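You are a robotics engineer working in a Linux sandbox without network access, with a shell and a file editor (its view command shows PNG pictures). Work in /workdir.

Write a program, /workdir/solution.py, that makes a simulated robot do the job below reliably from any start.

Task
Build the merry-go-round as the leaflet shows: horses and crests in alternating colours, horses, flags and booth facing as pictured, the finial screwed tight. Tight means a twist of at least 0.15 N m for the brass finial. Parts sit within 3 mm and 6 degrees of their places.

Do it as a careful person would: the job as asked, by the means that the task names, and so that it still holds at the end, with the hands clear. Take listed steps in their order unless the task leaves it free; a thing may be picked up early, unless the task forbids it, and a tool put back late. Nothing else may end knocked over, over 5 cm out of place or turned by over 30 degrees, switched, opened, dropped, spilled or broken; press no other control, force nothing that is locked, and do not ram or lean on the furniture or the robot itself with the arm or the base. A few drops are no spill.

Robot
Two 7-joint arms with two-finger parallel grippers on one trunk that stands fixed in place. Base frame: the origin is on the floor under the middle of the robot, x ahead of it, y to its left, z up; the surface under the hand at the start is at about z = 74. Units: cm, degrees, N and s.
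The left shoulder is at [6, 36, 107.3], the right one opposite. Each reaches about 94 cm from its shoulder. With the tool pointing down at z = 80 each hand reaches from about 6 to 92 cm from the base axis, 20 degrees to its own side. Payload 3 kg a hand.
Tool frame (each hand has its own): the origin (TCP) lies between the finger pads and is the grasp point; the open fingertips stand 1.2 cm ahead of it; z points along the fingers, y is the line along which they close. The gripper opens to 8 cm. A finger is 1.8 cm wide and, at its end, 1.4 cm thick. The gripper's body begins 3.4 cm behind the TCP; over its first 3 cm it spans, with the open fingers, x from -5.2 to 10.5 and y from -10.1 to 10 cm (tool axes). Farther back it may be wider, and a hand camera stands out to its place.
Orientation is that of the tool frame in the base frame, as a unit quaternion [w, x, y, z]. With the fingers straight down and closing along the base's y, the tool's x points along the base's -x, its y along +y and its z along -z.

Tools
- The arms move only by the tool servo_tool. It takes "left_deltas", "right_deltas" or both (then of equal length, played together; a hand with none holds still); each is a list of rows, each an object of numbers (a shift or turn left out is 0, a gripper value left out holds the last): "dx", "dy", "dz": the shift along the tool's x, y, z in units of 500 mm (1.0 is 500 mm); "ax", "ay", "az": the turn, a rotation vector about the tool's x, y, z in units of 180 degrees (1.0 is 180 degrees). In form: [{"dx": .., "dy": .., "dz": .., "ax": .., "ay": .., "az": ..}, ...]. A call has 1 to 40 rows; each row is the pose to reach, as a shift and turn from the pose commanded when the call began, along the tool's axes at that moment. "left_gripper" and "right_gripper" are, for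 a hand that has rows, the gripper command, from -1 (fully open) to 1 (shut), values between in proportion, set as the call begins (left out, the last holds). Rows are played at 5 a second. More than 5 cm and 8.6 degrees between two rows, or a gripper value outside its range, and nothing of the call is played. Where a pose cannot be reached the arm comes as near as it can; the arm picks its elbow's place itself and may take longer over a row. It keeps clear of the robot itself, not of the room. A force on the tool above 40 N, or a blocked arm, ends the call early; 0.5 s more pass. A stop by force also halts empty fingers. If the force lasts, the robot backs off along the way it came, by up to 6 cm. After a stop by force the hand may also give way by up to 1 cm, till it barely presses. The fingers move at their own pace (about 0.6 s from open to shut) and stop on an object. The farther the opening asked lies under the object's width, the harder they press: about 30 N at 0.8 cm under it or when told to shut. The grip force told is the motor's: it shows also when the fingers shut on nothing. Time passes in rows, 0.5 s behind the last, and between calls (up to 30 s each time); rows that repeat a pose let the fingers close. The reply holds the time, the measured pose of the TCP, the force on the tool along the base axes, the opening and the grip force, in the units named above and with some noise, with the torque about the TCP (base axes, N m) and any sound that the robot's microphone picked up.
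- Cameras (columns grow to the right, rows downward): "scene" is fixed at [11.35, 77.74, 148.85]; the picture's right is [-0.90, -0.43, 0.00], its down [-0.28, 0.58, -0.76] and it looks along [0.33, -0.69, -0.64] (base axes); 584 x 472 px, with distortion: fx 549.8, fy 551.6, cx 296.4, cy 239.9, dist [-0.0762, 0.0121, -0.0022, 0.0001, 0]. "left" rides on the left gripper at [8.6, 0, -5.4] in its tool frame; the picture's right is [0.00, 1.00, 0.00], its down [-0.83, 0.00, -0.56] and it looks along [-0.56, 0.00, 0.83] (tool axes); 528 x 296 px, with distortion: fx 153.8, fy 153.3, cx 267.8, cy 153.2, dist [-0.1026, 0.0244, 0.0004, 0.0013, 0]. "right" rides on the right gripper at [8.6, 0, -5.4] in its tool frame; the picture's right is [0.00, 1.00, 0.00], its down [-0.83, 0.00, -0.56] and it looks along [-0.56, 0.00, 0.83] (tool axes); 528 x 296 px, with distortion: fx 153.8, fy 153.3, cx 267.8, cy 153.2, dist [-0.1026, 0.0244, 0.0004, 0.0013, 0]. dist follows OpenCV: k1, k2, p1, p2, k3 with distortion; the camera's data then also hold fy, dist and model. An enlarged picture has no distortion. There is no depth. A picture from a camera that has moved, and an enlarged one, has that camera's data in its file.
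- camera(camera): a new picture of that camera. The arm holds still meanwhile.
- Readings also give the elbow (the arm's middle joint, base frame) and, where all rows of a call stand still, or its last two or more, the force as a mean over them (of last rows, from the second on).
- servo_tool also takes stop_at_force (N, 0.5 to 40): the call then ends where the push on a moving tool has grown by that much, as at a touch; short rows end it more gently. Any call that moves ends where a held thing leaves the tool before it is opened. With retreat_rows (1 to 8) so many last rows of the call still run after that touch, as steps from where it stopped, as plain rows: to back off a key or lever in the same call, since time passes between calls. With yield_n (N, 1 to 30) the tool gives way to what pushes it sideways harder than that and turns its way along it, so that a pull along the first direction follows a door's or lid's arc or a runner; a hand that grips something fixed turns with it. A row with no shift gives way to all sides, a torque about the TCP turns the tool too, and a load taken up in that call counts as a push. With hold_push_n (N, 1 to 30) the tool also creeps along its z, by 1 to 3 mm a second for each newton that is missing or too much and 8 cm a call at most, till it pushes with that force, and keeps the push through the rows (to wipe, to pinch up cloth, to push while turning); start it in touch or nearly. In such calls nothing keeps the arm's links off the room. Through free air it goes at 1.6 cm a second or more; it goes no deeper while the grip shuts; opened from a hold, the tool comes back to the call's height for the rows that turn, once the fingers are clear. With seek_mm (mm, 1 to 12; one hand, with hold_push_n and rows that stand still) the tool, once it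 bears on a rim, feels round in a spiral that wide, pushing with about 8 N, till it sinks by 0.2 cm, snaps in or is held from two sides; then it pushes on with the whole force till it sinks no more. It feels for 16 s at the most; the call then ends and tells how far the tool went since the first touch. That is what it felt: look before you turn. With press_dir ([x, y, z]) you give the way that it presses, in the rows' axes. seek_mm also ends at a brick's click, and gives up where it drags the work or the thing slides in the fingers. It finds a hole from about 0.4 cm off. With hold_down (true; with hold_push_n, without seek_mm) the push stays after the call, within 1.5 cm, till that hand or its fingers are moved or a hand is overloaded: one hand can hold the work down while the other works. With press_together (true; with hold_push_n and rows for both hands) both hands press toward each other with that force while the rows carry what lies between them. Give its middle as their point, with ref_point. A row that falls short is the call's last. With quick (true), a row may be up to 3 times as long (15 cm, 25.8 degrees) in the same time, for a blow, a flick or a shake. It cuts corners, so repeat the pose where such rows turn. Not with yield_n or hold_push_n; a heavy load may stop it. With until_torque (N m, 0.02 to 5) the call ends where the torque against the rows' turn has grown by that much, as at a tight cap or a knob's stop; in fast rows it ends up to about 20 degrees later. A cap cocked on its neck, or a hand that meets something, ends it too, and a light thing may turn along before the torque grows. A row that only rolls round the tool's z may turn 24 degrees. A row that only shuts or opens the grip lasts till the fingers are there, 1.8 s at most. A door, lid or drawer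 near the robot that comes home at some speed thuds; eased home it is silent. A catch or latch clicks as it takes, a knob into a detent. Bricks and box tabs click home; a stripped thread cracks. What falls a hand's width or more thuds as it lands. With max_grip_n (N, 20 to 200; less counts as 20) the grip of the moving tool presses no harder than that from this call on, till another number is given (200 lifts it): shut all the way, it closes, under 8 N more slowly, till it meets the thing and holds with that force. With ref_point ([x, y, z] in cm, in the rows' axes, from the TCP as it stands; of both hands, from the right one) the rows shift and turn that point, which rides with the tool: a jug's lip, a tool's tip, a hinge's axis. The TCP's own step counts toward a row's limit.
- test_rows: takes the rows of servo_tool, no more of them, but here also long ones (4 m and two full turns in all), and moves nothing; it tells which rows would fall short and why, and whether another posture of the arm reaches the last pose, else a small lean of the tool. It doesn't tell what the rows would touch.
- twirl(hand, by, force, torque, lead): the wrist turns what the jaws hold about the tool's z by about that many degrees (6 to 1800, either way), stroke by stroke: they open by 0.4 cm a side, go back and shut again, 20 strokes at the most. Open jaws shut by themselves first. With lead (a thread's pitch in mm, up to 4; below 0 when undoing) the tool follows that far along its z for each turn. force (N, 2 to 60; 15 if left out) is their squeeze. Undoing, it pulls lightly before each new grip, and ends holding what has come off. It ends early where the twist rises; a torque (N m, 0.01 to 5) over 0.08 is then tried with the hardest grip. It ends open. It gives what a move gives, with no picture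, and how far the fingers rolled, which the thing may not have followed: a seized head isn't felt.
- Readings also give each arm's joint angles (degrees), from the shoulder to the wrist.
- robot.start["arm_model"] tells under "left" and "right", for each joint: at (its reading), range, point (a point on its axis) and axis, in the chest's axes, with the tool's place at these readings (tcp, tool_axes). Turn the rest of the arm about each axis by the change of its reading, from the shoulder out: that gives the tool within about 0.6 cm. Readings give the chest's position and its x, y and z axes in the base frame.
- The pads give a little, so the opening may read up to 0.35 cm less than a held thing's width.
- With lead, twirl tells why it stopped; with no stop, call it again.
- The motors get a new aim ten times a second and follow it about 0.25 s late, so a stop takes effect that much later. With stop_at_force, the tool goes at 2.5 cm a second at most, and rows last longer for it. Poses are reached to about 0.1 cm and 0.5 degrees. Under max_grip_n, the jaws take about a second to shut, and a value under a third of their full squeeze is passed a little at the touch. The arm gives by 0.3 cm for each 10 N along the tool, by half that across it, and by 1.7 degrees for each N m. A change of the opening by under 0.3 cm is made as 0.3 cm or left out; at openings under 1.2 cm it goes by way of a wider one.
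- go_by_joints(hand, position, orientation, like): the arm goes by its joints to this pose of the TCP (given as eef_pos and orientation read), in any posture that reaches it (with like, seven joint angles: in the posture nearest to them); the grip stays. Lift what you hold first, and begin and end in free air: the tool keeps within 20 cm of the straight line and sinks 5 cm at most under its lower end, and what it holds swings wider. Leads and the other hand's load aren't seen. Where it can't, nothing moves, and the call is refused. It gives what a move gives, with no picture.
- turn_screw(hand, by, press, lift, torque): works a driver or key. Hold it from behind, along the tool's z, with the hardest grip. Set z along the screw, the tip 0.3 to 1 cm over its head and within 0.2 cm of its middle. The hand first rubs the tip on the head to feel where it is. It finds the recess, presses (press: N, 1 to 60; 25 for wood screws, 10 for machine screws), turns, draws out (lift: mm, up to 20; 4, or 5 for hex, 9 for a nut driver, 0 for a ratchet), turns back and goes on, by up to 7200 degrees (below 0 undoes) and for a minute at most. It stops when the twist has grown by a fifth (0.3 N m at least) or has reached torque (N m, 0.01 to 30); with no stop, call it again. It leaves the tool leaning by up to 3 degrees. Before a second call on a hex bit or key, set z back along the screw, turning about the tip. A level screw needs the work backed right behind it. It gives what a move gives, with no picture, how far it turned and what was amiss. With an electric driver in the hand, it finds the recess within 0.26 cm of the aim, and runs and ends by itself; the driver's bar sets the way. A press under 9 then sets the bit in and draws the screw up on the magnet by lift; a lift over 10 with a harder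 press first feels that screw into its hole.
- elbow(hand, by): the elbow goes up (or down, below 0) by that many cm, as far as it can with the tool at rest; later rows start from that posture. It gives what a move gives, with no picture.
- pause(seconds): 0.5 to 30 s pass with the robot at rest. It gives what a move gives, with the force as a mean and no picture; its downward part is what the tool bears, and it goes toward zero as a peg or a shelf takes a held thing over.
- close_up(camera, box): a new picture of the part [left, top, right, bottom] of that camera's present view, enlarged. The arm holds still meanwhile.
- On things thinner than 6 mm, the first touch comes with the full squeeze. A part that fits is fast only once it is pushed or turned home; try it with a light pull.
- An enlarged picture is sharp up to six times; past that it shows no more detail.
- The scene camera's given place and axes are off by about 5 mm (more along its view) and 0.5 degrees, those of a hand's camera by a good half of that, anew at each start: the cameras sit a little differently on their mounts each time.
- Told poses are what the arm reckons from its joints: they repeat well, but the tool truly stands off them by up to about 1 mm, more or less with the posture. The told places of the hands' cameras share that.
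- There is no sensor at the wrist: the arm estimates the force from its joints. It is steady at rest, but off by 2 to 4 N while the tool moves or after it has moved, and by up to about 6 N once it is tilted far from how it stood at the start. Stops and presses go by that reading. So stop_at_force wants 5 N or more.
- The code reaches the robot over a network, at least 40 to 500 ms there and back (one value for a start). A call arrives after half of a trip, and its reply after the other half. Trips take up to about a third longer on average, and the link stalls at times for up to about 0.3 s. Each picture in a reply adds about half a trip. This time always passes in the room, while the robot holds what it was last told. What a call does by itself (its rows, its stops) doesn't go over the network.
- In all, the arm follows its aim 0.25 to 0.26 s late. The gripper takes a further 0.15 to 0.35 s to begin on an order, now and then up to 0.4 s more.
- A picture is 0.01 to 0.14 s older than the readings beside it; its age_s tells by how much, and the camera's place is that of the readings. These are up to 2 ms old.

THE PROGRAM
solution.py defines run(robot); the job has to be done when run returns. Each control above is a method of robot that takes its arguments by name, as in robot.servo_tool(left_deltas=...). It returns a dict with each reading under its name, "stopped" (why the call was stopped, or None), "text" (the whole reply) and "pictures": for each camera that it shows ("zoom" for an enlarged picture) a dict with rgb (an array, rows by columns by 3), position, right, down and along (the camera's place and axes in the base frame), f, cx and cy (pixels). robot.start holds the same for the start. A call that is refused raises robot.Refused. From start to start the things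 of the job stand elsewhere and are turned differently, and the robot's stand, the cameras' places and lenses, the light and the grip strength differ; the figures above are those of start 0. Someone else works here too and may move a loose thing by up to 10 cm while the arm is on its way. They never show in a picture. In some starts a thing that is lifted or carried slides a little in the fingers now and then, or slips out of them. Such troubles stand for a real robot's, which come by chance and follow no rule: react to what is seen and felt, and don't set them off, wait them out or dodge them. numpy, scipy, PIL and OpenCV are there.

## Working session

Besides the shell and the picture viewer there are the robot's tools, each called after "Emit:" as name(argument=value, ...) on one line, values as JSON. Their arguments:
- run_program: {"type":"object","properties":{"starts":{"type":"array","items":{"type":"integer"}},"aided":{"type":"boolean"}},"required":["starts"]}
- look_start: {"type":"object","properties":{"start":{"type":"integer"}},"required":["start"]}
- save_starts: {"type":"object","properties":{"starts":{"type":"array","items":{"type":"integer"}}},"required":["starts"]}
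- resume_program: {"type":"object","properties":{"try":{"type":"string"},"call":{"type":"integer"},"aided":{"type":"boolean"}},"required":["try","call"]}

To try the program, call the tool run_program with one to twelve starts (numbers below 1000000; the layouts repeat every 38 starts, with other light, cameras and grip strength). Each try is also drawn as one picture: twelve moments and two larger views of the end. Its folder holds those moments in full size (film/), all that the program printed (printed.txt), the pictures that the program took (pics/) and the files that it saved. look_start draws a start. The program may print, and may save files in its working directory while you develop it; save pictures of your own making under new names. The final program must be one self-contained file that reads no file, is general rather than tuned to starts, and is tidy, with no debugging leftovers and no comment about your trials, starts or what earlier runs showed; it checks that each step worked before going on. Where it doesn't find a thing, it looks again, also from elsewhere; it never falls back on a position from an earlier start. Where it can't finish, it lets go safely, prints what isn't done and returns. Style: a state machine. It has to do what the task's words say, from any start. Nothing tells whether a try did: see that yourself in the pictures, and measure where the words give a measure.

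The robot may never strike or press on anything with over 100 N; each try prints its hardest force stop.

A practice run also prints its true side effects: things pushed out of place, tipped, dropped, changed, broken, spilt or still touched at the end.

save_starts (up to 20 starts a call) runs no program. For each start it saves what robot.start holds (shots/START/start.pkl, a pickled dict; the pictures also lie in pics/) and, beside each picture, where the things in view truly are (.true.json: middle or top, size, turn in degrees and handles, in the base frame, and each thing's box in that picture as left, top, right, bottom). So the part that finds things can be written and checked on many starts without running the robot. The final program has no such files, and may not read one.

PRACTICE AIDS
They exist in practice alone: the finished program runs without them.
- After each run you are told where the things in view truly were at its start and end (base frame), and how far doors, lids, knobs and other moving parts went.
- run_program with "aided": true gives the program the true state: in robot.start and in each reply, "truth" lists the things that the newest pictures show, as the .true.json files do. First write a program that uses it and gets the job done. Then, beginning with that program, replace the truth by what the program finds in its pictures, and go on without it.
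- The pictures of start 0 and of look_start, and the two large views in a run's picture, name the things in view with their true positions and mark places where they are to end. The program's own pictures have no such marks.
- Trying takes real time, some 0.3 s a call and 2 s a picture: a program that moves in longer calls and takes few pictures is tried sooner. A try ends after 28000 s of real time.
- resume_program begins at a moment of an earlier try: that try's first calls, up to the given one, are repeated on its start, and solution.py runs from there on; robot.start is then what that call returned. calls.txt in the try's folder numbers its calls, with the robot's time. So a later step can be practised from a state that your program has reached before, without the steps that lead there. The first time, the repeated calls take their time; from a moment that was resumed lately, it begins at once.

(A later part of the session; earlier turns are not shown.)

```bash
cd /workdir; cat src/30_arm.py; cat src/15_parts.py
```

```text
# ---------------------------------------------------------------- arms

SIDE = {"left": 1, "right": -1}
MOUNT = shift(8.6, 0, -5.5) @ turn(y=-34.2) @ turn(z=90)
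ARM_LENGTH = 71.8
EMPTY_GAP = 0.12
ROW_UNITS = np.array([50.0, 50.0, 50.0, 180.0, 180.0, 180.0])


def finger_boxes(gap):
    """Rounded boxes in the tool's frame, as (pose, half sizes, radius)."""
    pieces = ((0.9, 0.0, 1.42, -0.8, 1.29, 0.45), (1.05, 0.65, 2.15, -2.0, -0.5, 0.2),
              (1.05, 0.5, 2.75, -3.6, -1.8, 0.2))
    return [(shift(0, side * (gap + y0 + y1) / 2, (z0 + z1) / 2), (x, (y1 - y0) / 2, (z1 - z0) / 2), radius)
            for side in (1, -1) for x, y0, y1, z0, z1, radius in pieces]


PALM = [(shift(z=-5.5), (2.3, 10.2, 2.1), 0.5), (shift(z=-8.25), (3.1, 10.2, 2.25), 0.5),
        (shift(-4.0, 0, -6.05), (1.35, 1.75, 1.95), 0.1)]
BRACKETS = [(shift(9.2, 0, -6.55) @ turn(y=-34.2), (1.15, 1.15, 2.15), 0.1),
            (shift(5.4, 0, -8.3) @ turn(y=-21), (3.0, 0.9, 0.9), 0.1),
            (shift(z=-17), (4.6, 4.6, 7.2), 2.0), (shift(0, 4.5, -13.5), (3.0, 4.5, 2.5), 1.0)]


def box_shape(boxes):
    return joined(prism(centred(2 * x, 2 * y), -z, z).at(pose) for pose, (x, y, z), _ in boxes)


@lru_cache
def hand_triangles(gap):
    return box_shape(finger_boxes(gap) + PALM).triangles


def pad_shape(gap):
    """The finger pads, whose edges show where the camera sits on the hand."""
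    arc = ring(0.5, 12)[:4] + (0.4, 0.79)
    pad = prism(np.array(mirrored([(0.9, -0.44), *arc])), -gap / 2 - 0.925, -gap / 2 - 0.012, crease=0)
    seam = line([(0.45, gap / 2 + 0.925), (-0.79, gap / 2 + 0.925)], 0.9, closed=False)
    pad = pad.at(turn(x=90)) + seam.at(turn(y=90))
    shanks = box_shape([box for box in finger_boxes(gap) if box[0][2, 3] < 0])
    return pad + pad.at(np.diag([1.0, -1.0, 1.0, 1.0])) + Shape(shanks.triangles)


def between(start, end, step, angle, long_way=False):
    """Poses from one to another, easing in and out, no farther apart than a step and an angle."""
    qz, qw = Rotation.from_matrix(end[:3, :3] @ start[:3, :3].T).as_quat()[2:]
    yaw = wrap(np.degrees(2 * np.arctan2(qz, qw)))
    lean = untwist(turn(z=-yaw) @ end @ inv(start))[3:]
    if long_way:
        yaw -= np.copysign(360, yaw)
    travel = end[:3, 3] - start[:3, 3]
    count = int(np.ceil(max(norm(travel) / step, (abs(yaw) + norm(lean)) / angle, 1)))
    speeds = np.r_[0.4, np.ones(count - 1), 0.6] if count > 1 else np.ones(1)
    poses = []
    for share in np.cumsum(speeds) / speeds.sum():
        pose = turn(z=share * yaw) @ turn(*(share * lean)) @ start
        pose[:3, 3] = start[:3, 3] + share * travel
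        poses.append(pose)
    return poses


class Chain:
    """An arm's joints, to tell beforehand where it can go."""

    def __init__(self, model, chest):
        self.at, self.range = np.array(model["at"]), np.array(model["range"])
        self.points, self.axes = np.array(model["point"]), unit(np.array(model["axis"]))
        self.rest = shift(*model["tcp"])
        self.rest[:3, :3] = Rotation.from_matrix(np.array(model["tool_axes"]).T).as_matrix()
        self.chest = chest
        tool, points, _ = self.forward(self.at)
        self.shoulder, self.wrist = points[1], carry(inv(tool), points[4])

    def forward(self, joints):
        """The tool's pose, and a point on each joint's axis with that axis."""
        frame, points, axes = self.chest, [], []
        for point, axis, angle in zip(self.points, self.axes, joints - self.at):
            points.append(carry(frame, point))
            axes.append(frame[:3, :3] @ axis)
            step = turn(*(axis * angle))
            step[:3, 3] = point - step[:3, :3] @ point
            frame = frame @ step
        return frame @ self.rest, np.array(points), np.array(axes)

    def stretch(self, tool):
        """How far the wrist stands from the shoulder, at the least, for a pose of the tool."""
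        x, y, z = carry(inv(tool), self.shoulder)
        return float(np.hypot(np.hypot(x, y) - norm(self.wrist[:2]), z - self.wrist[2]))

    def reaches(self, *tools):
        return max(map(self.stretch, tools)) < ARM_LENGTH

    def follow(self, pose, joints):
        """The joint angles for a pose that the least motion leads to, or None."""
        low, high = self.range.T
        for _ in range(12):
            tool, points, axes = self.forward(joints)
            error = np.r_[(pose[:3, 3] - tool[:3, 3]) / 30, np.radians(untwist(pose @ inv(tool))[3:])]
            if norm(error) < 0.005:
                return joints
            jacobian = np.c_[np.cross(axes, tool[:3, 3] - points) / 30, axes].T
            for _ in range(2):
                change = np.degrees(jacobian.T @ np.linalg.solve(jacobian @ jacobian.T + 1e-3 * np.eye(6), error))
                jacobian[:, ((joints <= low) & (change < 0)) | ((joints >= high) & (change > 0))] = 0
            joints = np.clip(joints + np.clip(change, -15, 15), low, high)
        return None

    def strain(self, joints):
        """Grows from zero as joints near their limits or the arm stretches out."""
        slack = np.minimum(joints - self.range[:, 0], self.range[:, 1] - joints)
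        slack[3] = min(2 * slack[3], (joints[3] - 30) / 2)
        return float((np.maximum(1 - slack / 20, 0) ** 2).sum())

    def trace(self, poses, joints):
        """The joint angles at each pose of a path, or None if the arm cannot follow it."""
        postures = []
        for pose in poses:
            joints = self.follow(pose, joints)
            if joints is None:
                return None
            postures.append(joints)
        return postures


class Dropped(Exception):
    """A part has left the fingers."""


class Arm:
    """One arm with its gripper and camera."""

    def __init__(self, robot, name, readings):
        self.robot, self.name, self.readings = robot, name, readings
        chest = shift(*readings["chest position"])
        chest[:3, :3] = np.array(readings["chest axes"]).T
        self.chain = Chain(robot.start["arm_model"][name], chest)
        self.lens = robot.start["pictures"][name]
        self.mount, self.cast = MOUNT, (0.0, 0.0)
        self.aim, self.load = self.pose, None

    def read(self, key):
        return np.array(self.readings[f"{self.name}_{key}"], float)

    @property
    def pose(self):
        pose = shift(*self.read("eef_pos"))
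        pose[:3, :3] = Rotation.from_quat(np.roll(self.read("orientation"), -1)).as_matrix()
        return pose

    @property
    def joints(self):
        return self.read("joint angles")

    @property
    def gap(self):
        return float(self.read("finger_gap"))

    def call(self, control, **arguments):
        reply = getattr(self.robot, control)(**arguments)
        self.readings.update(reply)
        if self.load and self.gap < EMPTY_GAP:
            self.aim = self.pose
            raise Dropped
        return reply

    def take(self, thing, local):
        self.load, thing.carrier, thing.local = thing, self, local

    def let_go(self, gap):
        if self.load:
            self.load.pass_to(None)
        self.load = None
        self.set_gap(gap)

    def act(self, control, **arguments):
        """Calls a control that moves the arm in its own way."""
        reply = self.call(control, hand=self.name, **arguments)
        self.aim = self.pose
        return reply

    def rows(self, poses):
        """Poses as the argument of a call. Its rows count from the last aim, and may turn past a half turn."""
        steps = [np.zeros(6)]
        for pose in poses:
            step = untwist(inv(self.aim) @ pose)
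            steps.append(min(step, step - np.r_[0, 0, 0, 360 * unit(step[3:])], key=lambda s: norm(s - steps[-1])))
        keys = "dx", "dy", "dz", "ax", "ay", "az"
        return {f"{self.name}_deltas": [dict(zip(keys, (step / ROW_UNITS).tolist())) for step in steps[1:]]}

    def can_follow(self, poses):
        with suppress(self.robot.Refused):
            return "every row is in reach" in self.robot.test_rows(**self.rows(poses[::-1 - len(poses) // 40][::-1]))
        return False

    def play(self, poses, gap=None, **options):
        """Goes through poses; tells why it stopped early, if it did."""
        while poses:
            count = next((i for i, pose in enumerate(poses) if i == 40 or apart(self.aim, pose)[1] > 165), len(poses))
            options.update(self.rows(poses[:count]))
            if gap is not None:
                options[f"{self.name}_gripper"] = float(np.clip(1 - gap / 4, -1, 1))
            stopped = self.call("servo_tool", **options)["stopped"]
            aim, poses = poses[count - 1], poses[count - 1:] if count < len(poses) else []
            self.aim = aim if not stopped and near(aim, self.pose, 0.12, 0.6) else self.pose
            if stopped or not near(aim, self.pose, 0.8, 4):
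                return stopped or "fell short"
        return None

    def move(self, *stops, step=2.0, angle=6.0, **options):
        """Goes straight from stop to stop and comes to rest."""
        poses = [self.aim]
        for stop in stops:
            poses += between(poses[-1], stop, step, angle)
        return self.play(poses[1:] + poses[-1:], **options)

    def set_gap(self, gap, **options):
        return self.play([self.aim] * 3, gap=gap, **options)

    def view_of(self, picture):
        """The camera's axes are told more finely than the tool's."""
        tool = self.pose
        axes = np.c_[picture["right"], picture["down"], picture["along"]]
        tool[:3, :3] = Rotation.from_matrix(axes @ MOUNT[:3, :3].T).as_matrix()
        return View(picture, tool, self.mount, self.gap, self.cast)

    def look(self):
        return self.view_of(self.call("camera", camera=self.name)["pictures"][self.name])

    def look_closely(self, points, margin=1.15):
        """An enlarged picture that holds these points of the base frame."""
        wide = View(self.lens, self.pose, self.mount, self.gap)
        pixels = np.clip(wide.project(np.reshape(points, (-1, 3))), 0, wide.size)
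        low, high = pixels.min(0), pixels.max(0)
        half = wide.size / 2 * np.clip(margin * ((high - low) / wide.size).max(), 1 / 6, 0.8)
        middle = np.clip((low + high) / 2, half, wide.size - half)
        box = np.round(np.r_[middle - half, middle + half]).astype(int).tolist()
        return self.view_of(self.call("close_up", camera=self.name, box=box)["pictures"]["zoom"])


# ---------------------------------------------------------------- the parts

def pointing_down(x, y, z, yaw=0.0, lean=0.0):
    """The tool at a point, its camera towards -x at yaw 0; a lean lowers the camera."""
    return standing(x, y, z, yaw) @ turn(y=180 - lean)


# Grip forces in N. With the middle one the fingers slide on the tight finial before the plinth turns along.
FULL_GRIP, SCREW_GRIP, LIGHT_GRIP = 200, 32, 20


@dataclass
class Grip:
    """The tool's pose in a part's frame."""
    pose: np.ndarray
    width: float
    cost: float
    loose: bool              # it serves only to stand the part up or to lay it elsewhere
    grazes: bool = False     # the fingers all but touch what the part lies on
    force: float = FULL_GRIP


def grips(point, width, yaws, leans=(0,), backs=(0.0,), loose=False):
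    """Grips with the pads' middle at a point, or drawn back from it to keep off the table."""
    return [Grip(pointing_down(*point, yaw, lean) @ shift(z=-0.4 - back), width,
                 abs(lean) / 40 + 2 * back, loose) for yaw, lean, back in product(yaws, leans, backs)]


def lengthwise(length):
    """Loose grips on both ends of a part that lies on its side."""
    return [Grip(turn(x=-90) @ grip.pose, length, grip.cost, True)
            for grip in grips((0, -length / 2, 0), length, BY_FACES, (-40, -20, 0, 20), (0, 0.6))]


def by_edges(x, z, width, thickness, leans, slant=0.0, loose=False):
    """Grips on a flat part that lies on its face, closing across it at a slant to its x."""
    def offset(yaw, lean):
        reach = 0.45 * (1 + abs(np.cos(np.radians(lean))) + abs(np.sin(np.radians(lean))))
        return np.sign(lean * (yaw - 180)) * (reach + 0.1 - thickness / 2)

    return [Grip(shift(x, 0, z) @ turn(y=-slant) @ pointing_down(0, offset(yaw, lean), 0, yaw, lean) @ shift(z=-0.4),
                 width, 3.0, loose, True) for yaw in BY_ENDS for lean in leans]


def anyhow(thickness, pinches, spots):
    """Light, loose grips on a flat part that has tumbled: across it at (x, z, width, slant), or on its faces at (x, z)."""
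    leans = -120, -90, -60, 60, 90, 120
    across = [by_edges(x, z, width, thickness, leans, slant, True) for x, z, width, slant in pinches]
    faces = [grips((x, 0, z), thickness, BY_FACES, range(-150, 181, 30), loose=True) for x, z in spots]
    return [replace(grip, cost=3.5, force=LIGHT_GRIP) for some in across + faces for grip in some]


def booth_grips():
    """Grips on the walls, or light ones on the sharp eaves; also off centre, for a booth that lies."""
    return [Grip(standing(0, 0, z, yaw) @ pointing_down(-np.sign(lean) * out, 0, 0, 0, lean) @ shift(z=-0.4),
                 width + eaves, abs(lean) / 40 + 2 * out + 3 * eaves, abs(lean) == 90,
                 force=LIGHT_GRIP if eaves else FULL_GRIP)
            for width, yaws in ((2.6, BY_ENDS), (2.0, BY_FACES)) for z, eaves in ((2.3, 0.0), (3.6, 0.4))
            for yaw, lean, out in product(yaws, (0, -90, *SLANTS, 90), (0, 0.4, 0.75))]


def pole_grips(lean):
    """Grips on a flag's pole, so low that the finger comes away under the pennant."""
    height = min(5.38 - 1.5 / np.sin(np.radians(abs(lean))), 3.6)
    return grips((-0.65, 0, height), 0.5, BY_ENDS, (lean,), (0, 0.4))


@dataclass(eq=False)
class Kind:
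    """What is known of a sort of thing before it is seen."""
    name: str
    shape: Shape
    period: float = 360.0        # the turn after which it looks the same
    grips: list = field(default_factory=list)
    entry: float = 0.0           # how far above its seat it comes free
    holder: "Kind" = None
    tilts: tuple = ()            # at which it can lie on its side
    play: tuple = None           # the turn about x and y by which it can lean in its socket
    doubts: tuple = (0,)         # turns after which it looks nearly the same
    marks: tuple = tuple(PAINTS)  # the paints by which it is looked for

    def rests(self):
        """Its poses at rest with its middle over the origin, the upright one first."""
        poses = [turn(x=tilt) @ shift(*-self.shape.middle) for tilt in (0, *self.tilts)]
        return [raised(pose, -self.shape.lowest(pose)) for pose in poses]

    def tumbles(self):
        """Poses with its middle at the origin and any side up."""
        tilts = [(tilt, yaw) for tilt in range(0, 181, 30) for yaw in
                 np.linspace(0, self.period, 1 + round(self.period / 33 * np.sin(np.radians(tilt))), endpoint=False)]
        return [turn(x=tilt) @ turn(z=yaw) @ shift(*-self.shape.middle) for tilt, yaw in tilts]

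    def spun(self, pose, angle):
        """A pose turned about the plumb line through its middle."""
        middle = shift(*carry(pose, self.shape.middle))
        return middle @ turn(z=angle) @ inv(middle) @ pose

    def alike(self, pose):
        return [pose @ turn(z=angle) for angle in np.arange(0, 360, self.period)]

    def mistakable(self, pose):
        poses = [pose @ turn(z=angle) for angle in self.doubts]
        return [raised(other, self.shape.lowest(pose) - self.shape.lowest(other)) for other in poses]


def plinth_shape():
    peg = loft((hexagon(2.0), 2.2), (hexagon(2.0), 5.6), (hexagon(1.7), 5.8), crease=0.4)
    sockets = [socket(2.64, 2.04, 0.98).at(BOOTH_SEAT)] + [socket(2.44, 0.44, 0.98).at(s) for s in FLAG_SEATS]
    lawn = [p for p in grid(np.linspace(-7, 7, 6), np.linspace(-7.5, 6.5, 6)) if norm(p) > 5]
    return (prism(rectangle(-8.48, 8.48, -11.48, 8.07), 0, 1.6, crease=0.5) + peg + joined(sockets)
            + lathe((4.23, 1.6), (4.23, 2.2), count=48) + dabs("wood", ring(3.2, 12), 2.2)
            + dabs("green", lawn + [(-2.8, -10.5), (-2.8, -9)], 1.6))


def disc_shape(radius, thickness, hub_radius, height, hole, paint, socket_shape):
    return (lathe((radius, 0), (radius, thickness), count=72) + sixfold(socket_shape)
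            + lathe((hub_radius, thickness), (hub_radius, height)) + line(hexagon(hole), height)
            + dabs(paint, ring(hub_radius - 0.3, 12), height)
            + dabs(paint, ring(hub_radius, 12), (thickness + height) / 2)
            + dabs("wood", np.r_[ring(3.5, 6), ring(radius - 1, 6)], thickness))


def canopy_shape():
    slope = shift(5.8, 0, 0.4) @ turn(y=25.5)
    seam = line([(0, 0), (-4.85, 0)], closed=False).at(slope)
    stripe = dabs("red", [(-0.8, 0), (-2.5, 0)]).at(turn(z=15) @ slope)
    return (lathe((5.8, 0), (5.8, 0.4), (1.4, 2.5), (1.4, 3.5), count=48) + line(ring(0.36, 12), 3.5)
            + sixfold(seam + seam.at(turn(z=30)) + stripe) + dabs("red", ring(0.9, 6), 3.5)
            + sixfold(dabs("grey", [(-0.8, 0), (-2.5, 0)]).at(turn(z=45) @ slope)))


def column_shape():
    head = loft((hexagon(1.6), 6.4), (hexagon(1.6), 7.7), (hexagon(1.25), 7.9), crease=0.6)
    bands = [lathe((1.71, z - 0.18), (1.71, z + 0.18)) for z in (2.0, 3.9, 5.8)]
    return (lathe((1.7, 0), (1.7, 6.4)) + head + joined(bands)
            + lathe((0.3, 7.9), (0.3, 11.0), (0.18, 11.1), count=12, crease=0)
            + joined(dabs("yellow", ring(1.7, 12), z) for z in (1.0, 2.95, 4.85))
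            + dabs("yellow", ring(1.35, 6), 6.4))


def horse_shape(coat):
    outline = [
        (-0.45, 0), (0.45, 0), (0.6, 0.15), (0.6, 0.96), (0.3, 0.96), (0.3, 2.88), (0.97, 3.03),
        (1.75, 2.8), (1.63, 2.1), (1.94, 2.05), (2.07, 3.05), (1.42, 3.3), (1.48, 3.66),
        (1.79, 4.51), (2.21, 4.31), (2.43, 4.6), (1.58, 5.6), (1.48, 5.27), (1.34, 5.29),
        (0.87, 4.21), (0.3, 4.34), (0.3, 7.8), (-0.3, 7.8), (-0.3, 4.34), (-0.8, 4.25),
        (-1.38, 3.93), (-1.39, 4.01), (-1.95, 4.01), (-2.29, 3.23), (-2.09, 2.85), (-1.51, 3.51),
        (-1.38, 3.25), (-1.67, 2.35), (-2.29, 1.79), (-2.07, 1.55), (-1.35, 2.08), (-0.72, 2.96),
        (-0.3, 2.89), (-0.3, 0.96), (-0.6, 0.96), (-0.6, 0.15)]
    hide = [(-1.0, 3.7), (-1.1, 3.2), (-1.3, 2.6), (-0.6, 3.25), (0, 3.1), (0.6, 3.25), (1.0, 3.5),
            (1.1, 3.9), (1.4, 4.4), (1.6, 4.8)]
    return cut_out(outline, 0.6, dabs(coat, hide) + dabs("yellow", [(0, z) for z in (2.1, 5.0, 5.7, 6.4, 7.1)]))


def crest_shape(paint):
    outline = mirrored([(0.85, 0), (1.0, 0.15), (1.0, 0.75), (3.2, 0.75), (3.2, 1.85), (3.07, 2.2),
                        (2.8, 2.42), (2.4, 2.5), (2.0, 2.42), (1.72, 2.25), (1.45, 2.67),
                        (1.03, 2.96), (0.55, 3.14), (0, 3.2)])
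    oval = line(ring(1, 16) * (0.9, 0.76) + (0, 2.0)) + line([(-3.2, 0.96), (3.2, 0.96)], closed=False)
    ground = mirrored([(2.9, 1.2), (2.2, 1.2), (1.3, 1.17), (2.4, 2.1), (1.3, 2.2), (0.9, 2.7)])
    return cut_out(outline, 0.4, oval + dabs(paint, ground))


def flag_shape():
    outline = [(-1.1, 0), (1.1, 0), (1.2, 0.1), (1.2, 0.94), (-0.4, 0.94), (-0.4, 5.2), (2.1, 6.1),
               (-0.4, 7.0), (-0.4, 7.2), (-0.9, 7.2), (-0.9, 0.94), (-1.2, 0.94), (-1.2, 0.1)]
    return cut_out(outline, 0.4, line([(-0.4, 5.2), (-0.4, 7.0)], closed=False)
                   + dabs("brown", [(0, 5.7), (0, 6.1), (0, 6.5), (0.6, 6.1), (1.2, 6.1)])
                   + dabs("yellow", [(-0.65, z) for z in (2, 3.5, 5, 6.5)]))


def booth_shape():
    body = prism(centred(2.6, 2.0), 0, 3.75) + loft((centred(3.0, 2.4), 3.75), (centred(1.2, 0.02), 4.75), crease=0.6)
    pane = grid((-0.5, 0, 0.5), (2.1, 2.4, 2.7))
    window = line(rectangle(-0.8, 0.8, 1.85, 2.95), 1) + dabs("blue", pane, 1)
    walls = dabs("wood", pane, -1) + joined(dabs("wood", pane[::2], side).at(turn(y=90)) for side in (-1.3, 1.3))
    return (body + (window + walls).at(turn(x=90))
            + dabs("red", grid((-1.05, 0, 1.05), (-0.6, 0, 0.6)), 4.25) + dabs("red", centred(2.7, 2.05), 3.92))


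def finial_shape():
    return (lathe((0.9, 0), (0.9, 0.9), count=24) + lathe((1.29, 0.9), (1.29, 1.9), count=24)
            + lathe((1.1, 1.9), (0.89, 2.3), (0.6, 2.53), (0.3, 2.62), count=24, crease=0.5)
            + lathe((0.3, 2.62), (0.3, 2.93), (0.08, 3.32), count=12, crease=0)
            + dabs("yellow", ring(0.9, 6), 0.4) + dabs("yellow", ring(1.29, 8), 1.4)
            + dabs("yellow", ring(0.89, 6), 2.3))


def mat_shape():
    inside, outside = np.linspace(-12, 12, 5), np.linspace(-10, 10, 3)
    return (prism(centred(MAT_SIDE, MAT_SIDE), 0, MAT_HEIGHT, crease=0.3) + dabs("grey", grid(inside, inside), MAT_HEIGHT)
            + dabs("wood", np.r_[grid((-15.5, 15.5), outside), grid(outside, (-15.5, 15.5))]))


def leaflet_shape():
    plan = rectangle(9.4, 15.3, 1.3, 8.0)
    sheet = (prism(rectangle(-21, 21, 0, 29.7), -0.3, 0, crease=0.3) + line(plan)
             + dabs("green", [(12.3, 1.9), (14.6, 2), (-3, 2.4), (-17.5, 21.5), (-13.5, 21)])
             + dabs("grey", grid((-19.5, -10, 4.5, 19), (2, 6, 12))))
    return sheet.at(shift(z=0.7) @ turn(x=60)) + dabs("wood", grid(np.linspace(-18, 18, 7), (-2.5,)))


MAT_SIDE, MAT_HEIGHT = 27.6, 0.7
BOOTH_SEAT = shift(-6.2, -9.5, 1.6)
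FLAG_SEATS = shift(6.0, -9.9, 1.6), shift(0.8, -9.9, 1.6)
HORSE_SEATS = [turn(z=60 * k) @ shift(0, -5.4, 0.6) for k in range(6)]
CREST_SEATS = [turn(z=60 * k) @ shift(0, -6.8, 0.5) for k in range(6)]
ALL_ROUND, BY_FLATS, BY_ENDS, BY_FACES = range(0, 360, 15), range(30, 360, 60), (90, 270), (0, 180)
SLANTS, STEEP = (*range(-65, -25, 5), *range(25, 70, 5)), (-65, -60, 45, 50, 55, 60, 65)

MAT = Kind("mat", mat_shape(), 90)
LEAFLET = Kind("leaflet", leaflet_shape())
HORSE_HOLDER = Kind("horse holder", socket(1.24, 0.64, 0.9), 180)
CREST_HOLDER = Kind("crest holder", socket(2.04, 0.44, 0.7), 180)
FLAG_HOLDER = Kind("flag holder", socket(2.44, 0.44, 0.9), 180)
PLINTH = Kind("plinth", plinth_shape(), grips=grips((0, 0, 4.2), 2.0, BY_FLATS))
PLATFORM = Kind("platform", disc_shape(7.6, 0.6, 1.8, 2.2, 2.04, "red", HORSE_HOLDER.shape.at(HORSE_SEATS[0])),
                60, grips((0, 0, 1.7), 3.6, ALL_ROUND), entry=3.6)
DECK = Kind("upper deck", disc_shape(8.0, 0.5, 1.7, 1.6, 1.64, "yellow", CREST_HOLDER.shape.at(CREST_SEATS[0])),
            60, grips((0, 0, 1.55), 3.4, ALL_ROUND), entry=4.7)
CANOPY = Kind("canopy", canopy_shape(), 60, grips((0, 0, 3.4), 2.8, ALL_ROUND), entry=4.2)
COLUMN = Kind("column", column_shape(), 60,
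              grips((0, 0, 7.6), 1.6, BY_FLATS) + grips((0, 0, 5.0), 3.4, ALL_ROUND, (45, 50, 55), loose=True),
              entry=1.4, tilts=(90,), doubts=(0, 15, 30, 45))
HORSES = [Kind(f"{name} horse", horse_shape(coat),
               grips=grips((0, 0, 6.85), 0.6, BY_ENDS) + grips((0, 0, 6.9), 0.6, BY_ENDS, SLANTS)
               + by_edges(0, 6.9, 0.6, 0.6, STEEP)
               + anyhow(0.6, [(0, 6.9, 0.6, 0), (0, 0.3, 1.2, 0), (-0.1, 3.1, 4.36, 0), (0, 3.03, 4.35, -29),
                              (0.1, 3.14, 5.49, 32), (-0.24, 3.57, 5.44, 50)], [(0, 6.9), (0, 0.6)]),
               entry=0.9, holder=HORSE_HOLDER, tilts=(90,), play=(0, 5.5), doubts=(0, 180))
          for name, coat in (("white", "grey"), ("brown", "brown"))]
CRESTS = [Kind(f"{paint} crest", crest_shape(paint), 180,
               grips((0, 0, 2.2), 0.4, BY_FACES, backs=(0, 1.15)) + grips((0, 0, 2.5), 0.4, BY_FACES, (-45, 45))
               + grips((0, 0, 1.6), 6.4, BY_ENDS, loose=True)
               + grips((0, 0, 1.5), 6.4, BY_ENDS, SLANTS, (0.8,), loose=True)
               + by_edges(0, 1.7, 6.4, 0.4, STEEP, loose=True)
               + anyhow(0.4, [(0, 1.5, 6.4, 0), (0, -0.3, 2.0, 0), (0, 1.6, 3.2, 90), (2.45, 1.62, 1.75, 90)],
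                        [(0, 1.3), (2.3, 1.5)]),
               entry=0.7, holder=CREST_HOLDER, tilts=(90,), play=(8, 0)) for paint in ("blue", "teal")]
FINIAL = Kind("finial", finial_shape(), 30,
              grips((0, 0, 1.45), 2.58, range(0, 360, 30)) + lengthwise(3.3)
              + grips((0, 0, 1.45), 2.58, BY_ENDS, (-115, -100, -85, *SLANTS, 85, 100, 115), (0, 0.2, 0.7), loose=True),
              entry=0.7, tilts=(90, 130, 67))
BOOTH = Kind("booth", booth_shape(), grips=booth_grips() + lengthwise(4.8),
             entry=1.0, tilts=(88,), doubts=(0, 90, 180, 270), marks=("red",))
FLAG = Kind("flag", flag_shape(),
            grips=[grip for lean in SLANTS if abs(lean) >= 30 for grip in pole_grips(lean)]
            + by_edges(-0.65, 3.2, 0.5, 0.4, STEEP)
            + anyhow(0.4, [(-0.65, 3.2, 0.5, 0), (0, 0.47, 2.4, 0), (0.6, 6.1, 3.0, 0), (0.7, 0.47, 0.94, 90)],
                     [(0, 0.6), (0.2, 6.1)]),
            entry=1.0, holder=FLAG_HOLDER, tilts=(90,), play=(4.5, 0), doubts=(0, 180))

DISCS = PLATFORM, DECK, CANOPY

# The kinds of one form, with their number, by the side of the plinth on which they are laid out.
KIT = {"left": [([MAT], 1), ([PLATFORM], 1), ([CANOPY], 1), (HORSES, 6)],
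       "right": [([MAT], 1), ([DECK], 1), ([COLUMN], 1), (CRESTS, 6), ([FLAG], 2), ([BOOTH], 1), ([FINIAL], 1)]}


def family_of(kind):
    return next((kinds for kinds in (HORSES, CRESTS) if kind in kinds), [kind])
```

```bash
cd /workdir; sed -n 1,330p src/60_job.py
```

```text
# ---------------------------------------------------------------- the job

class State(Enum):
    FIND_PLINTH = auto()
    CALIBRATE = auto()
    SURVEY = auto()
    SEARCH = auto()
    PLAN = auto()
    APPROACH = auto()
    GRASP = auto()
    LIFT = auto()
    CARRY = auto()
    ALIGN = auto()
    INSERT = auto()
    SCREW = auto()
    REGRIP = auto()
    EASE_BACK = auto()
    PUT_BACK = auto()
    RECOVER = auto()
    RELEASE = auto()
    CHECK = auto()
    STRAIGHTEN = auto()
    INSPECT = auto()
    FINISH = auto()
    DONE = auto()


# By how much a held part may be off, in the tool's axes: as it was gripped, and after it has slid.
GRIPPED = (0.08, 0.03, 0.08, 0.5, 1.0, 1.0)
SLID = (0.4, 0.05, 0.4, 1.0, 8.0, 2.0)
# The play of a part in its seat, and how it may stand there when it has just been let go.
SEATED = (0.05, 0.05, 0.05, 0.5, 0.5, 2.0)
LET_GO = (0.15, 0.1, 0.15, 1.5, 2.5, 3.0)
# Where a camera looks at the table from, as (distance, yaw, lean), the best stands first.
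STANDS = [(38, -50, 10), (40, 0, 14), (38, 50, 10), (30, 0, -12), (34, 100, 0), (34, -100, 0),
          (32, 40, -15), (32, -40, -15), (34, -150, -5)]
MOST_ATTEMPTS, MOST_PINCHES = 15, 6
PITCH, STROKE, MOST_STROKES = 0.1, 240, 18
COLUMN_PLAY = 4.0        # by which the column can turn on its peg, either way


class Job:
    def __init__(self, robot):
        self.robot, readings = robot, dict(robot.start)
        self.arms = {name: Arm(robot, name, readings) for name in SIDE}
        self.world = World(74.0)
        self.plinth = Seat(PLINTH, np.eye(4), entry=0.0)
        self.seats = leaflet_seats(self.plinth)
        self.move = None         # the move under way
        self.failed = []         # arms and grips that came to nothing
        self.missing = []        # the kinds to search for, each with the place to begin
        self.least_edges = 0.56  # the share of its edges by which a loose part is believed to be there
        self.is_tight = False

    def run(self):
        state = State.FIND_PLINTH
        while state is not State.DONE:
            try:
                state = getattr(self, state.name.lower())()
            except Dropped:
                state = State.RECOVER
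            except self.robot.Refused as refusal:
                print("refused:", refusal)
                state = State.DONE if state is State.FINISH else State.FINISH
        self.report()

    def report(self):
        undone = [seat.kind.name for seat in self.seats if seat.thing is None or seat.is_off or seat.is_askew]
        print("Not done: " + ", ".join(undone) if undone else "The merry-go-round is built and its finial is tight.")

    # ---- getting about

    def fly(self, arm, goal, gap=None):
        route = find_route(self.world, arm, goal, max(arm.gap, gap or 0))
        return route is not None and not arm.play(route, gap)

    def is_free(self, arm, tool):
        return Room(self.world, [arm.load]).of_both(tool, 8.0, arm.load) > 1.5

    def sidestep(self, arm):
        """Takes a hand that has no way to its rest a little way in some direction, mostly to its own side."""
        stands = (shift(*step) @ arm.aim for step in RANDOM.normal((0, 7 * SIDE[arm.name], 3), 5, (12, 3)))
        return any(self.is_free(arm, stand) and self.fly(arm, stand) for stand in stands)

    def park(self, arm, posture=None):
        """Takes an arm to its rest, and there into a given posture or out of a wound-up one; tells whether it got there.

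        With its wrist flipped over, an arm gets there only with the tool leaning.
        """
        pose, sidesteps = rest_pose(arm), 0
        while not (near(arm.aim, pose, 1, 45) or self.fly(arm, pose) or self.fly(arm, pose @ turn(y=-40))):
            sidesteps += 1
            if sidesteps > 4 or not self.sidestep(arm):
                return False
        if posture is not None or is_wound_up(arm):
            posture = rest_postures(arm)[0] if posture is None else posture
            with suppress(self.robot.Refused):
                arm.act("go_by_joints", position=pose[:3, 3].tolist(), orientation=[0, 0, 1, 0], like=posture.tolist())
        return True

    def travel(self, arm, goal, gap=None):
        """Takes a hand to a pose by a clear route, with the other arm out of the way."""
        for other in self.arms.values():
            if other is not arm:
                self.park(other)
        return self.fly(arm, goal, gap)

    def get_to(self, arm, goal, gap=None, posture=None):
        """Travels to a pose; if there is no direct route, by way of the arm's rest."""
        return self.travel(arm, goal, gap) or self.park(arm, posture) and self.travel(arm, goal, gap)

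    def visit(self, arm, stands, count, gap=None):
        """Takes a hand to the first so many of these poses that are free and in reach, one by one."""
        return islice((stand for stand in stands if self.is_free(arm, stand) and self.travel(arm, stand, gap)), count)

    def look_round(self, arm, centre, reach, count, swing=0.0):
        """Enlarged and wide pictures, by turns, of the table round a centre."""
        stands = [viewpoint(centre, distance, yaw * SIDE[arm.name] + swing, lean) for distance, yaw, lean in STANDS]
        square = centre + grid((-reach, reach), (-reach, reach), (0,))
        return [view for _ in self.visit(arm, stands, count, 8.0)
                for view in (arm.look_closely(square, 1.0), arm.look())]

    def look_down_on(self, arm, thing, count=1):
        """More pictures of a thing, from above and from other sides."""
        stands = [viewpoint(thing.middle, distance, yaw_of(arm.aim) - 180 + side)
                  for distance, side in product((18, 24, 30), (35, -35, 80, -80))]
        return [arm.look_closely(np.r_[thing.skin, ball(thing.middle, 3)], 1.5) for _ in self.visit(arm, stands, count)]

    def arm_for(self, point):
        return self.arms["left" if point[1] > self.plinth.thing.middle[1] else "right"]

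    # ---- finding things

    def find_plinth(self):
        self.plinth.attempts += 1
        pictures, ahead, found = self.robot.start["pictures"], np.array([60, 0, self.world.table]), []
        if not self.world.things:
            views = [scene_view(pictures["scene"])] + [arm.view_of(pictures[name]) for name, arm in self.arms.items()]
            found = self.world.gather([PLINTH], 1, views, ahead, 35)
        self.world.things = found
        for arm in self.arms.values():
            found = found or self.world.gather([PLINTH], 1, self.look_round(arm, ahead + (0, 0, 8), 24, 3), ahead, 35)
        if not found or self.plinth.attempts > 3:
            return State.FINISH
        self.plinth.thing = found[0]
        self.world.add(LEAFLET, standing(*(found[0].middle[:2] + (17, 0)), self.world.table, -90))
        return State.CALIBRATE

    def calibrate(self):
        """Finds, by the plinth and the finger pads, how each camera sits and how it tints colours."""
        world, plinth = self.world, self.plinth.thing
        for name, arm in self.arms.items():
            stands = [viewpoint(plinth.middle, 24, yaw * SIDE[name]) for yaw in (55, -10, -85, 20, -45, 100, -130)]
            views = [arm.look_closely(plinth.skin, 1.1) for _ in self.visit(arm, stands, 3, 5.0)]
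            pads = arm.look_closely(carry(arm.pose, pad_shape(arm.gap).ends))
            mount, found = find_mount(world, plinth, views, pads)
            if not found.is_sure:
                return State.FIND_PLINTH
            plinth.pose = standing(*found.pose[:3, 3], yaw_of(found.pose))
            arm.mount, arm.cast, world.table = mount, find_cast(views, plinth), found.pose[2, 3]
        return State.SURVEY

    def survey(self):
        """Finds the leaflet, and on both sides of the plinth the mat with the parts."""
        world, middle = self.world, self.plinth.thing.middle
        centres = {name: np.array([middle[0] - 1, middle[1] + 30 * side, world.table]) for name, side in SIDE.items()}
        views = {name: self.look_round(self.arms[name], centres[name], 16, 4) for name in ("right", "left")}
        leaflet = world.all_of(LEAFLET)[0]
        world.locate(leaflet, views["left"][1::2] + views["right"][1::2],
                     (3, 5, 0.2, 0.3, 0.3, 7), [shift(2) @ leaflet.pose], tries=6)
        for name, centre in centres.items():
            for kinds, count in KIT[name]:
                if len(world.gather(kinds, count, views[name], centre, 12 if MAT in kinds else 25)) < count:
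                    self.missing.append((kinds[0], centre))
            world.find_clutter(views[name], centre, 36)
        return State.PLAN

    def search(self):
        """Looks for the parts of one form: where one was last, and from there on all over the table."""
        world, plinth, (kind, last) = self.world, self.plinth.thing, self.missing.pop(0)
        centres = sorted((plinth.middle + (-2, y, 0) for y in (0, 29, -29, 54, -54)), key=lambda other: norm(other - last))
        for x, y, _ in [last, *centres]:
            centre = np.array([x, y, world.table])
            arm = self.arm_for(centre)
            views = self.look_round(arm, centre, 14, 4, RANDOM.uniform(-20, 20))
            if abs(y - plinth.middle[1]) > 45:
                world.find_clutter(views, centre, 18)
            if world.find_again(plinth, views) if kind is PLINTH else self.find_rest(arm, kind, views, centre):
                return State.PLAN
        self.least_edges -= 0.05
        return State.PLAN

    def find_rest(self, arm, kind, views, centre):
        """Counts in what is seen of a form and bears a closer look; tells whether all are there."""
        world = self.world
        world.take_stock(kind, views, centre)
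        for askew in (False, True):
            for thing in world.gather(family_of(kind), world.lacks(kind), views, centre, 20, askew):
                if not self.is_seen(arm, thing, self.look_down_on(arm, thing, 2)):
                    world.things.remove(thing)
        return not world.lacks(kind)

    def is_seen(self, arm, thing, views):
        """Measures a loose part and tells whether it is there, as it was thought to be or otherwise."""
        found = self.world.locate(thing, views, ROUGH, thing.kind.mistakable(thing.pose))
        if not (found.is_fair and found.edges > self.least_edges):
            views += self.look_down_on(arm, thing, 2) if len(views) < 2 else []
            if thing.kind is PLINTH or not self.world.resettle(thing, views, self.least_edges):
                return False
        thing.kind = self.world.recognise(thing.kind, thing.pose, views, [thing])
        return True

    def lose(self, thing):
        self.missing.append((thing.kind, thing.middle))
        return State.SEARCH

    # ---- choosing the next move

    def free(self, kind):
        return [thing for thing in self.world.all_of(kind) if thing.carrier is None]

    def next_seat(self):
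        """The first empty seat, after counting in each part that has been seen to sit in its own."""
        for seat in self.seats:
            for thing in self.free(seat.kind):
                if seat.thing is None and seat.holds(thing.pose) and (seat.kind is not FINIAL or self.is_tight):
                    seat.take(thing)
            if seat.thing is None:
                return seat
        return None

    def moves_for(self, seat):
        """Moves towards filling a seat, or None in their stead.

        First the plinth is set straight, and strays are taken from its side before the carousel shuts them in.
        """
        world, plinth = self.world, self.plinth.thing
        planner = Planner(world, self.arms.values(), self.failed, seat.attempts >= 4)
        if seat is self.seats[0] and seat.attempts < 3 and not planner.is_handy(plinth):
            yield planner.choose([plinth], planner.handy_places(plinth))
        for thing in world.things:
            is_stray = world.level(thing.middle) == world.table and norm((thing.middle - plinth.middle)[:2]) < 20
            if is_stray and thing.kind.tilts and thing.carrier is None:
                yield planner.move_to(seat, [thing]) if thing.kind is seat.kind else planner.move_aside(thing, None)
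                yield planner.make_way(thing, self.seats)
        yield planner.move_to(seat, self.free(seat.kind))
        for thing in self.free(seat.kind):
            yield planner.make_way(thing, self.seats)

    def plan(self):
        if self.missing:
            return State.SEARCH
        seat = self.next_seat()
        for other in self.seats:
            if other.is_askew and other.pinches < MOST_PINCHES:
                other.pinches += 1
                self.move = Planner(self.world, self.arms.values(), [], True).choose([other.thing], [(other, 0.0)])
                if self.move:
                    return State.STRAIGHTEN
        if (seat is None or seat.kind is COLUMN) and any(other.thing and other.is_new for other in self.seats):
            return State.INSPECT
        if seat is None or seat.attempts >= MOST_ATTEMPTS:
            return State.FINISH
        seat.attempts += 1
        self.move = next(filter(None, self.moves_for(seat)), None)
        if self.move:
            for other in self.seats:
                if other.thing is self.move.thing:
                    other.vacate()
            return State.APPROACH
        seat.attempts += 2
        self.failed = []
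        self.missing.append((seat.kind, [*self.free(seat.kind), self.plinth.thing][0].middle))
        return State.SEARCH

    # ---- picking a part up

    def hover(self, tool):
        """Takes the open hand of a move to just short of a pose."""
        move = self.move
        if move.posture is not None:
            self.park(move.arm, move.posture)
        return self.get_to(move.arm, drawn_back(tool, HOVER), move.wide, move.posture)

    def approach(self):
        """Hovers over the part and makes sure of what and where it is."""
        move, arm, thing = self.move, self.move.arm, self.move.thing
        thing.pose = move.start
        if not self.hover(move.pick):
            self.failed.append((arm, move.pick))
            return State.PLAN
        move.views = [arm.look_closely(thing.skin, 1.3)]
        if is_low(move.views[0]):
            move.views += self.look_down_on(arm, thing)
        if not self.is_seen(arm, thing, move.views):
            if thing.kind is not PLINTH:
                self.world.things.remove(thing)
            return self.lose(thing)
        if thing.kind is not move.seat.kind or not near(move.start, thing.pose, 0.5, 6):
            return State.PLAN
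        move.start = thing.pose
        return State.GRASP if len(move.views) == 1 or self.travel(arm, drawn_back(move.pick, HOVER)) else State.PLAN

    def grasp(self):
        move, world = self.move, self.world
        arm, thing, pick = move.arm, move.thing, move.pick
        arm.move(drawn_back(pick, 3), pick, step=0.5, stop_at_force=8)
        if move.grip.grazes and arm.move(raised(pick, -0.45), step=0.1, stop_at_force=6):
            arm.move(raised(arm.pose, 0.1))
        views = [arm.look_closely(thing.skin)]
        if near(arm.pose, pick, 0.25 + 0.25 * move.grip.grazes, 2) and world.locate(thing, views, CLOSE).is_fair:
            if is_low(views[0]):
                world.locate(thing, views + move.views, CLOSE)
            holder = world.holder_of(thing)
            if holder and tilt_of(thing.pose) < 3:
                holder.pose = standing(*thing.pose[:3, 3], yaw_of(thing.pose))
            if self.take_hold(move.grip.force):
                is_on_stud = thing.kind is FINIAL and move.seat.base and apart(thing.pose, move.seat.pose)[0] < 0.7
                return State.SCREW if is_on_stud else State.LIFT
            arm.set_gap(move.wide)
        arm.move(drawn_back(pick, HOVER), step=1.0)
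        self.failed.append((arm, pick))
        return State.PLAN

    def take_hold(self, force):
        """Shuts the fingers, which draw the part into their middle; tells whether they hold it."""
        move, arm, thing = self.move, self.move.arm, self.move.thing
        if arm.set_gap(0.0, max_grip_n=force) or not self.is_held():
```

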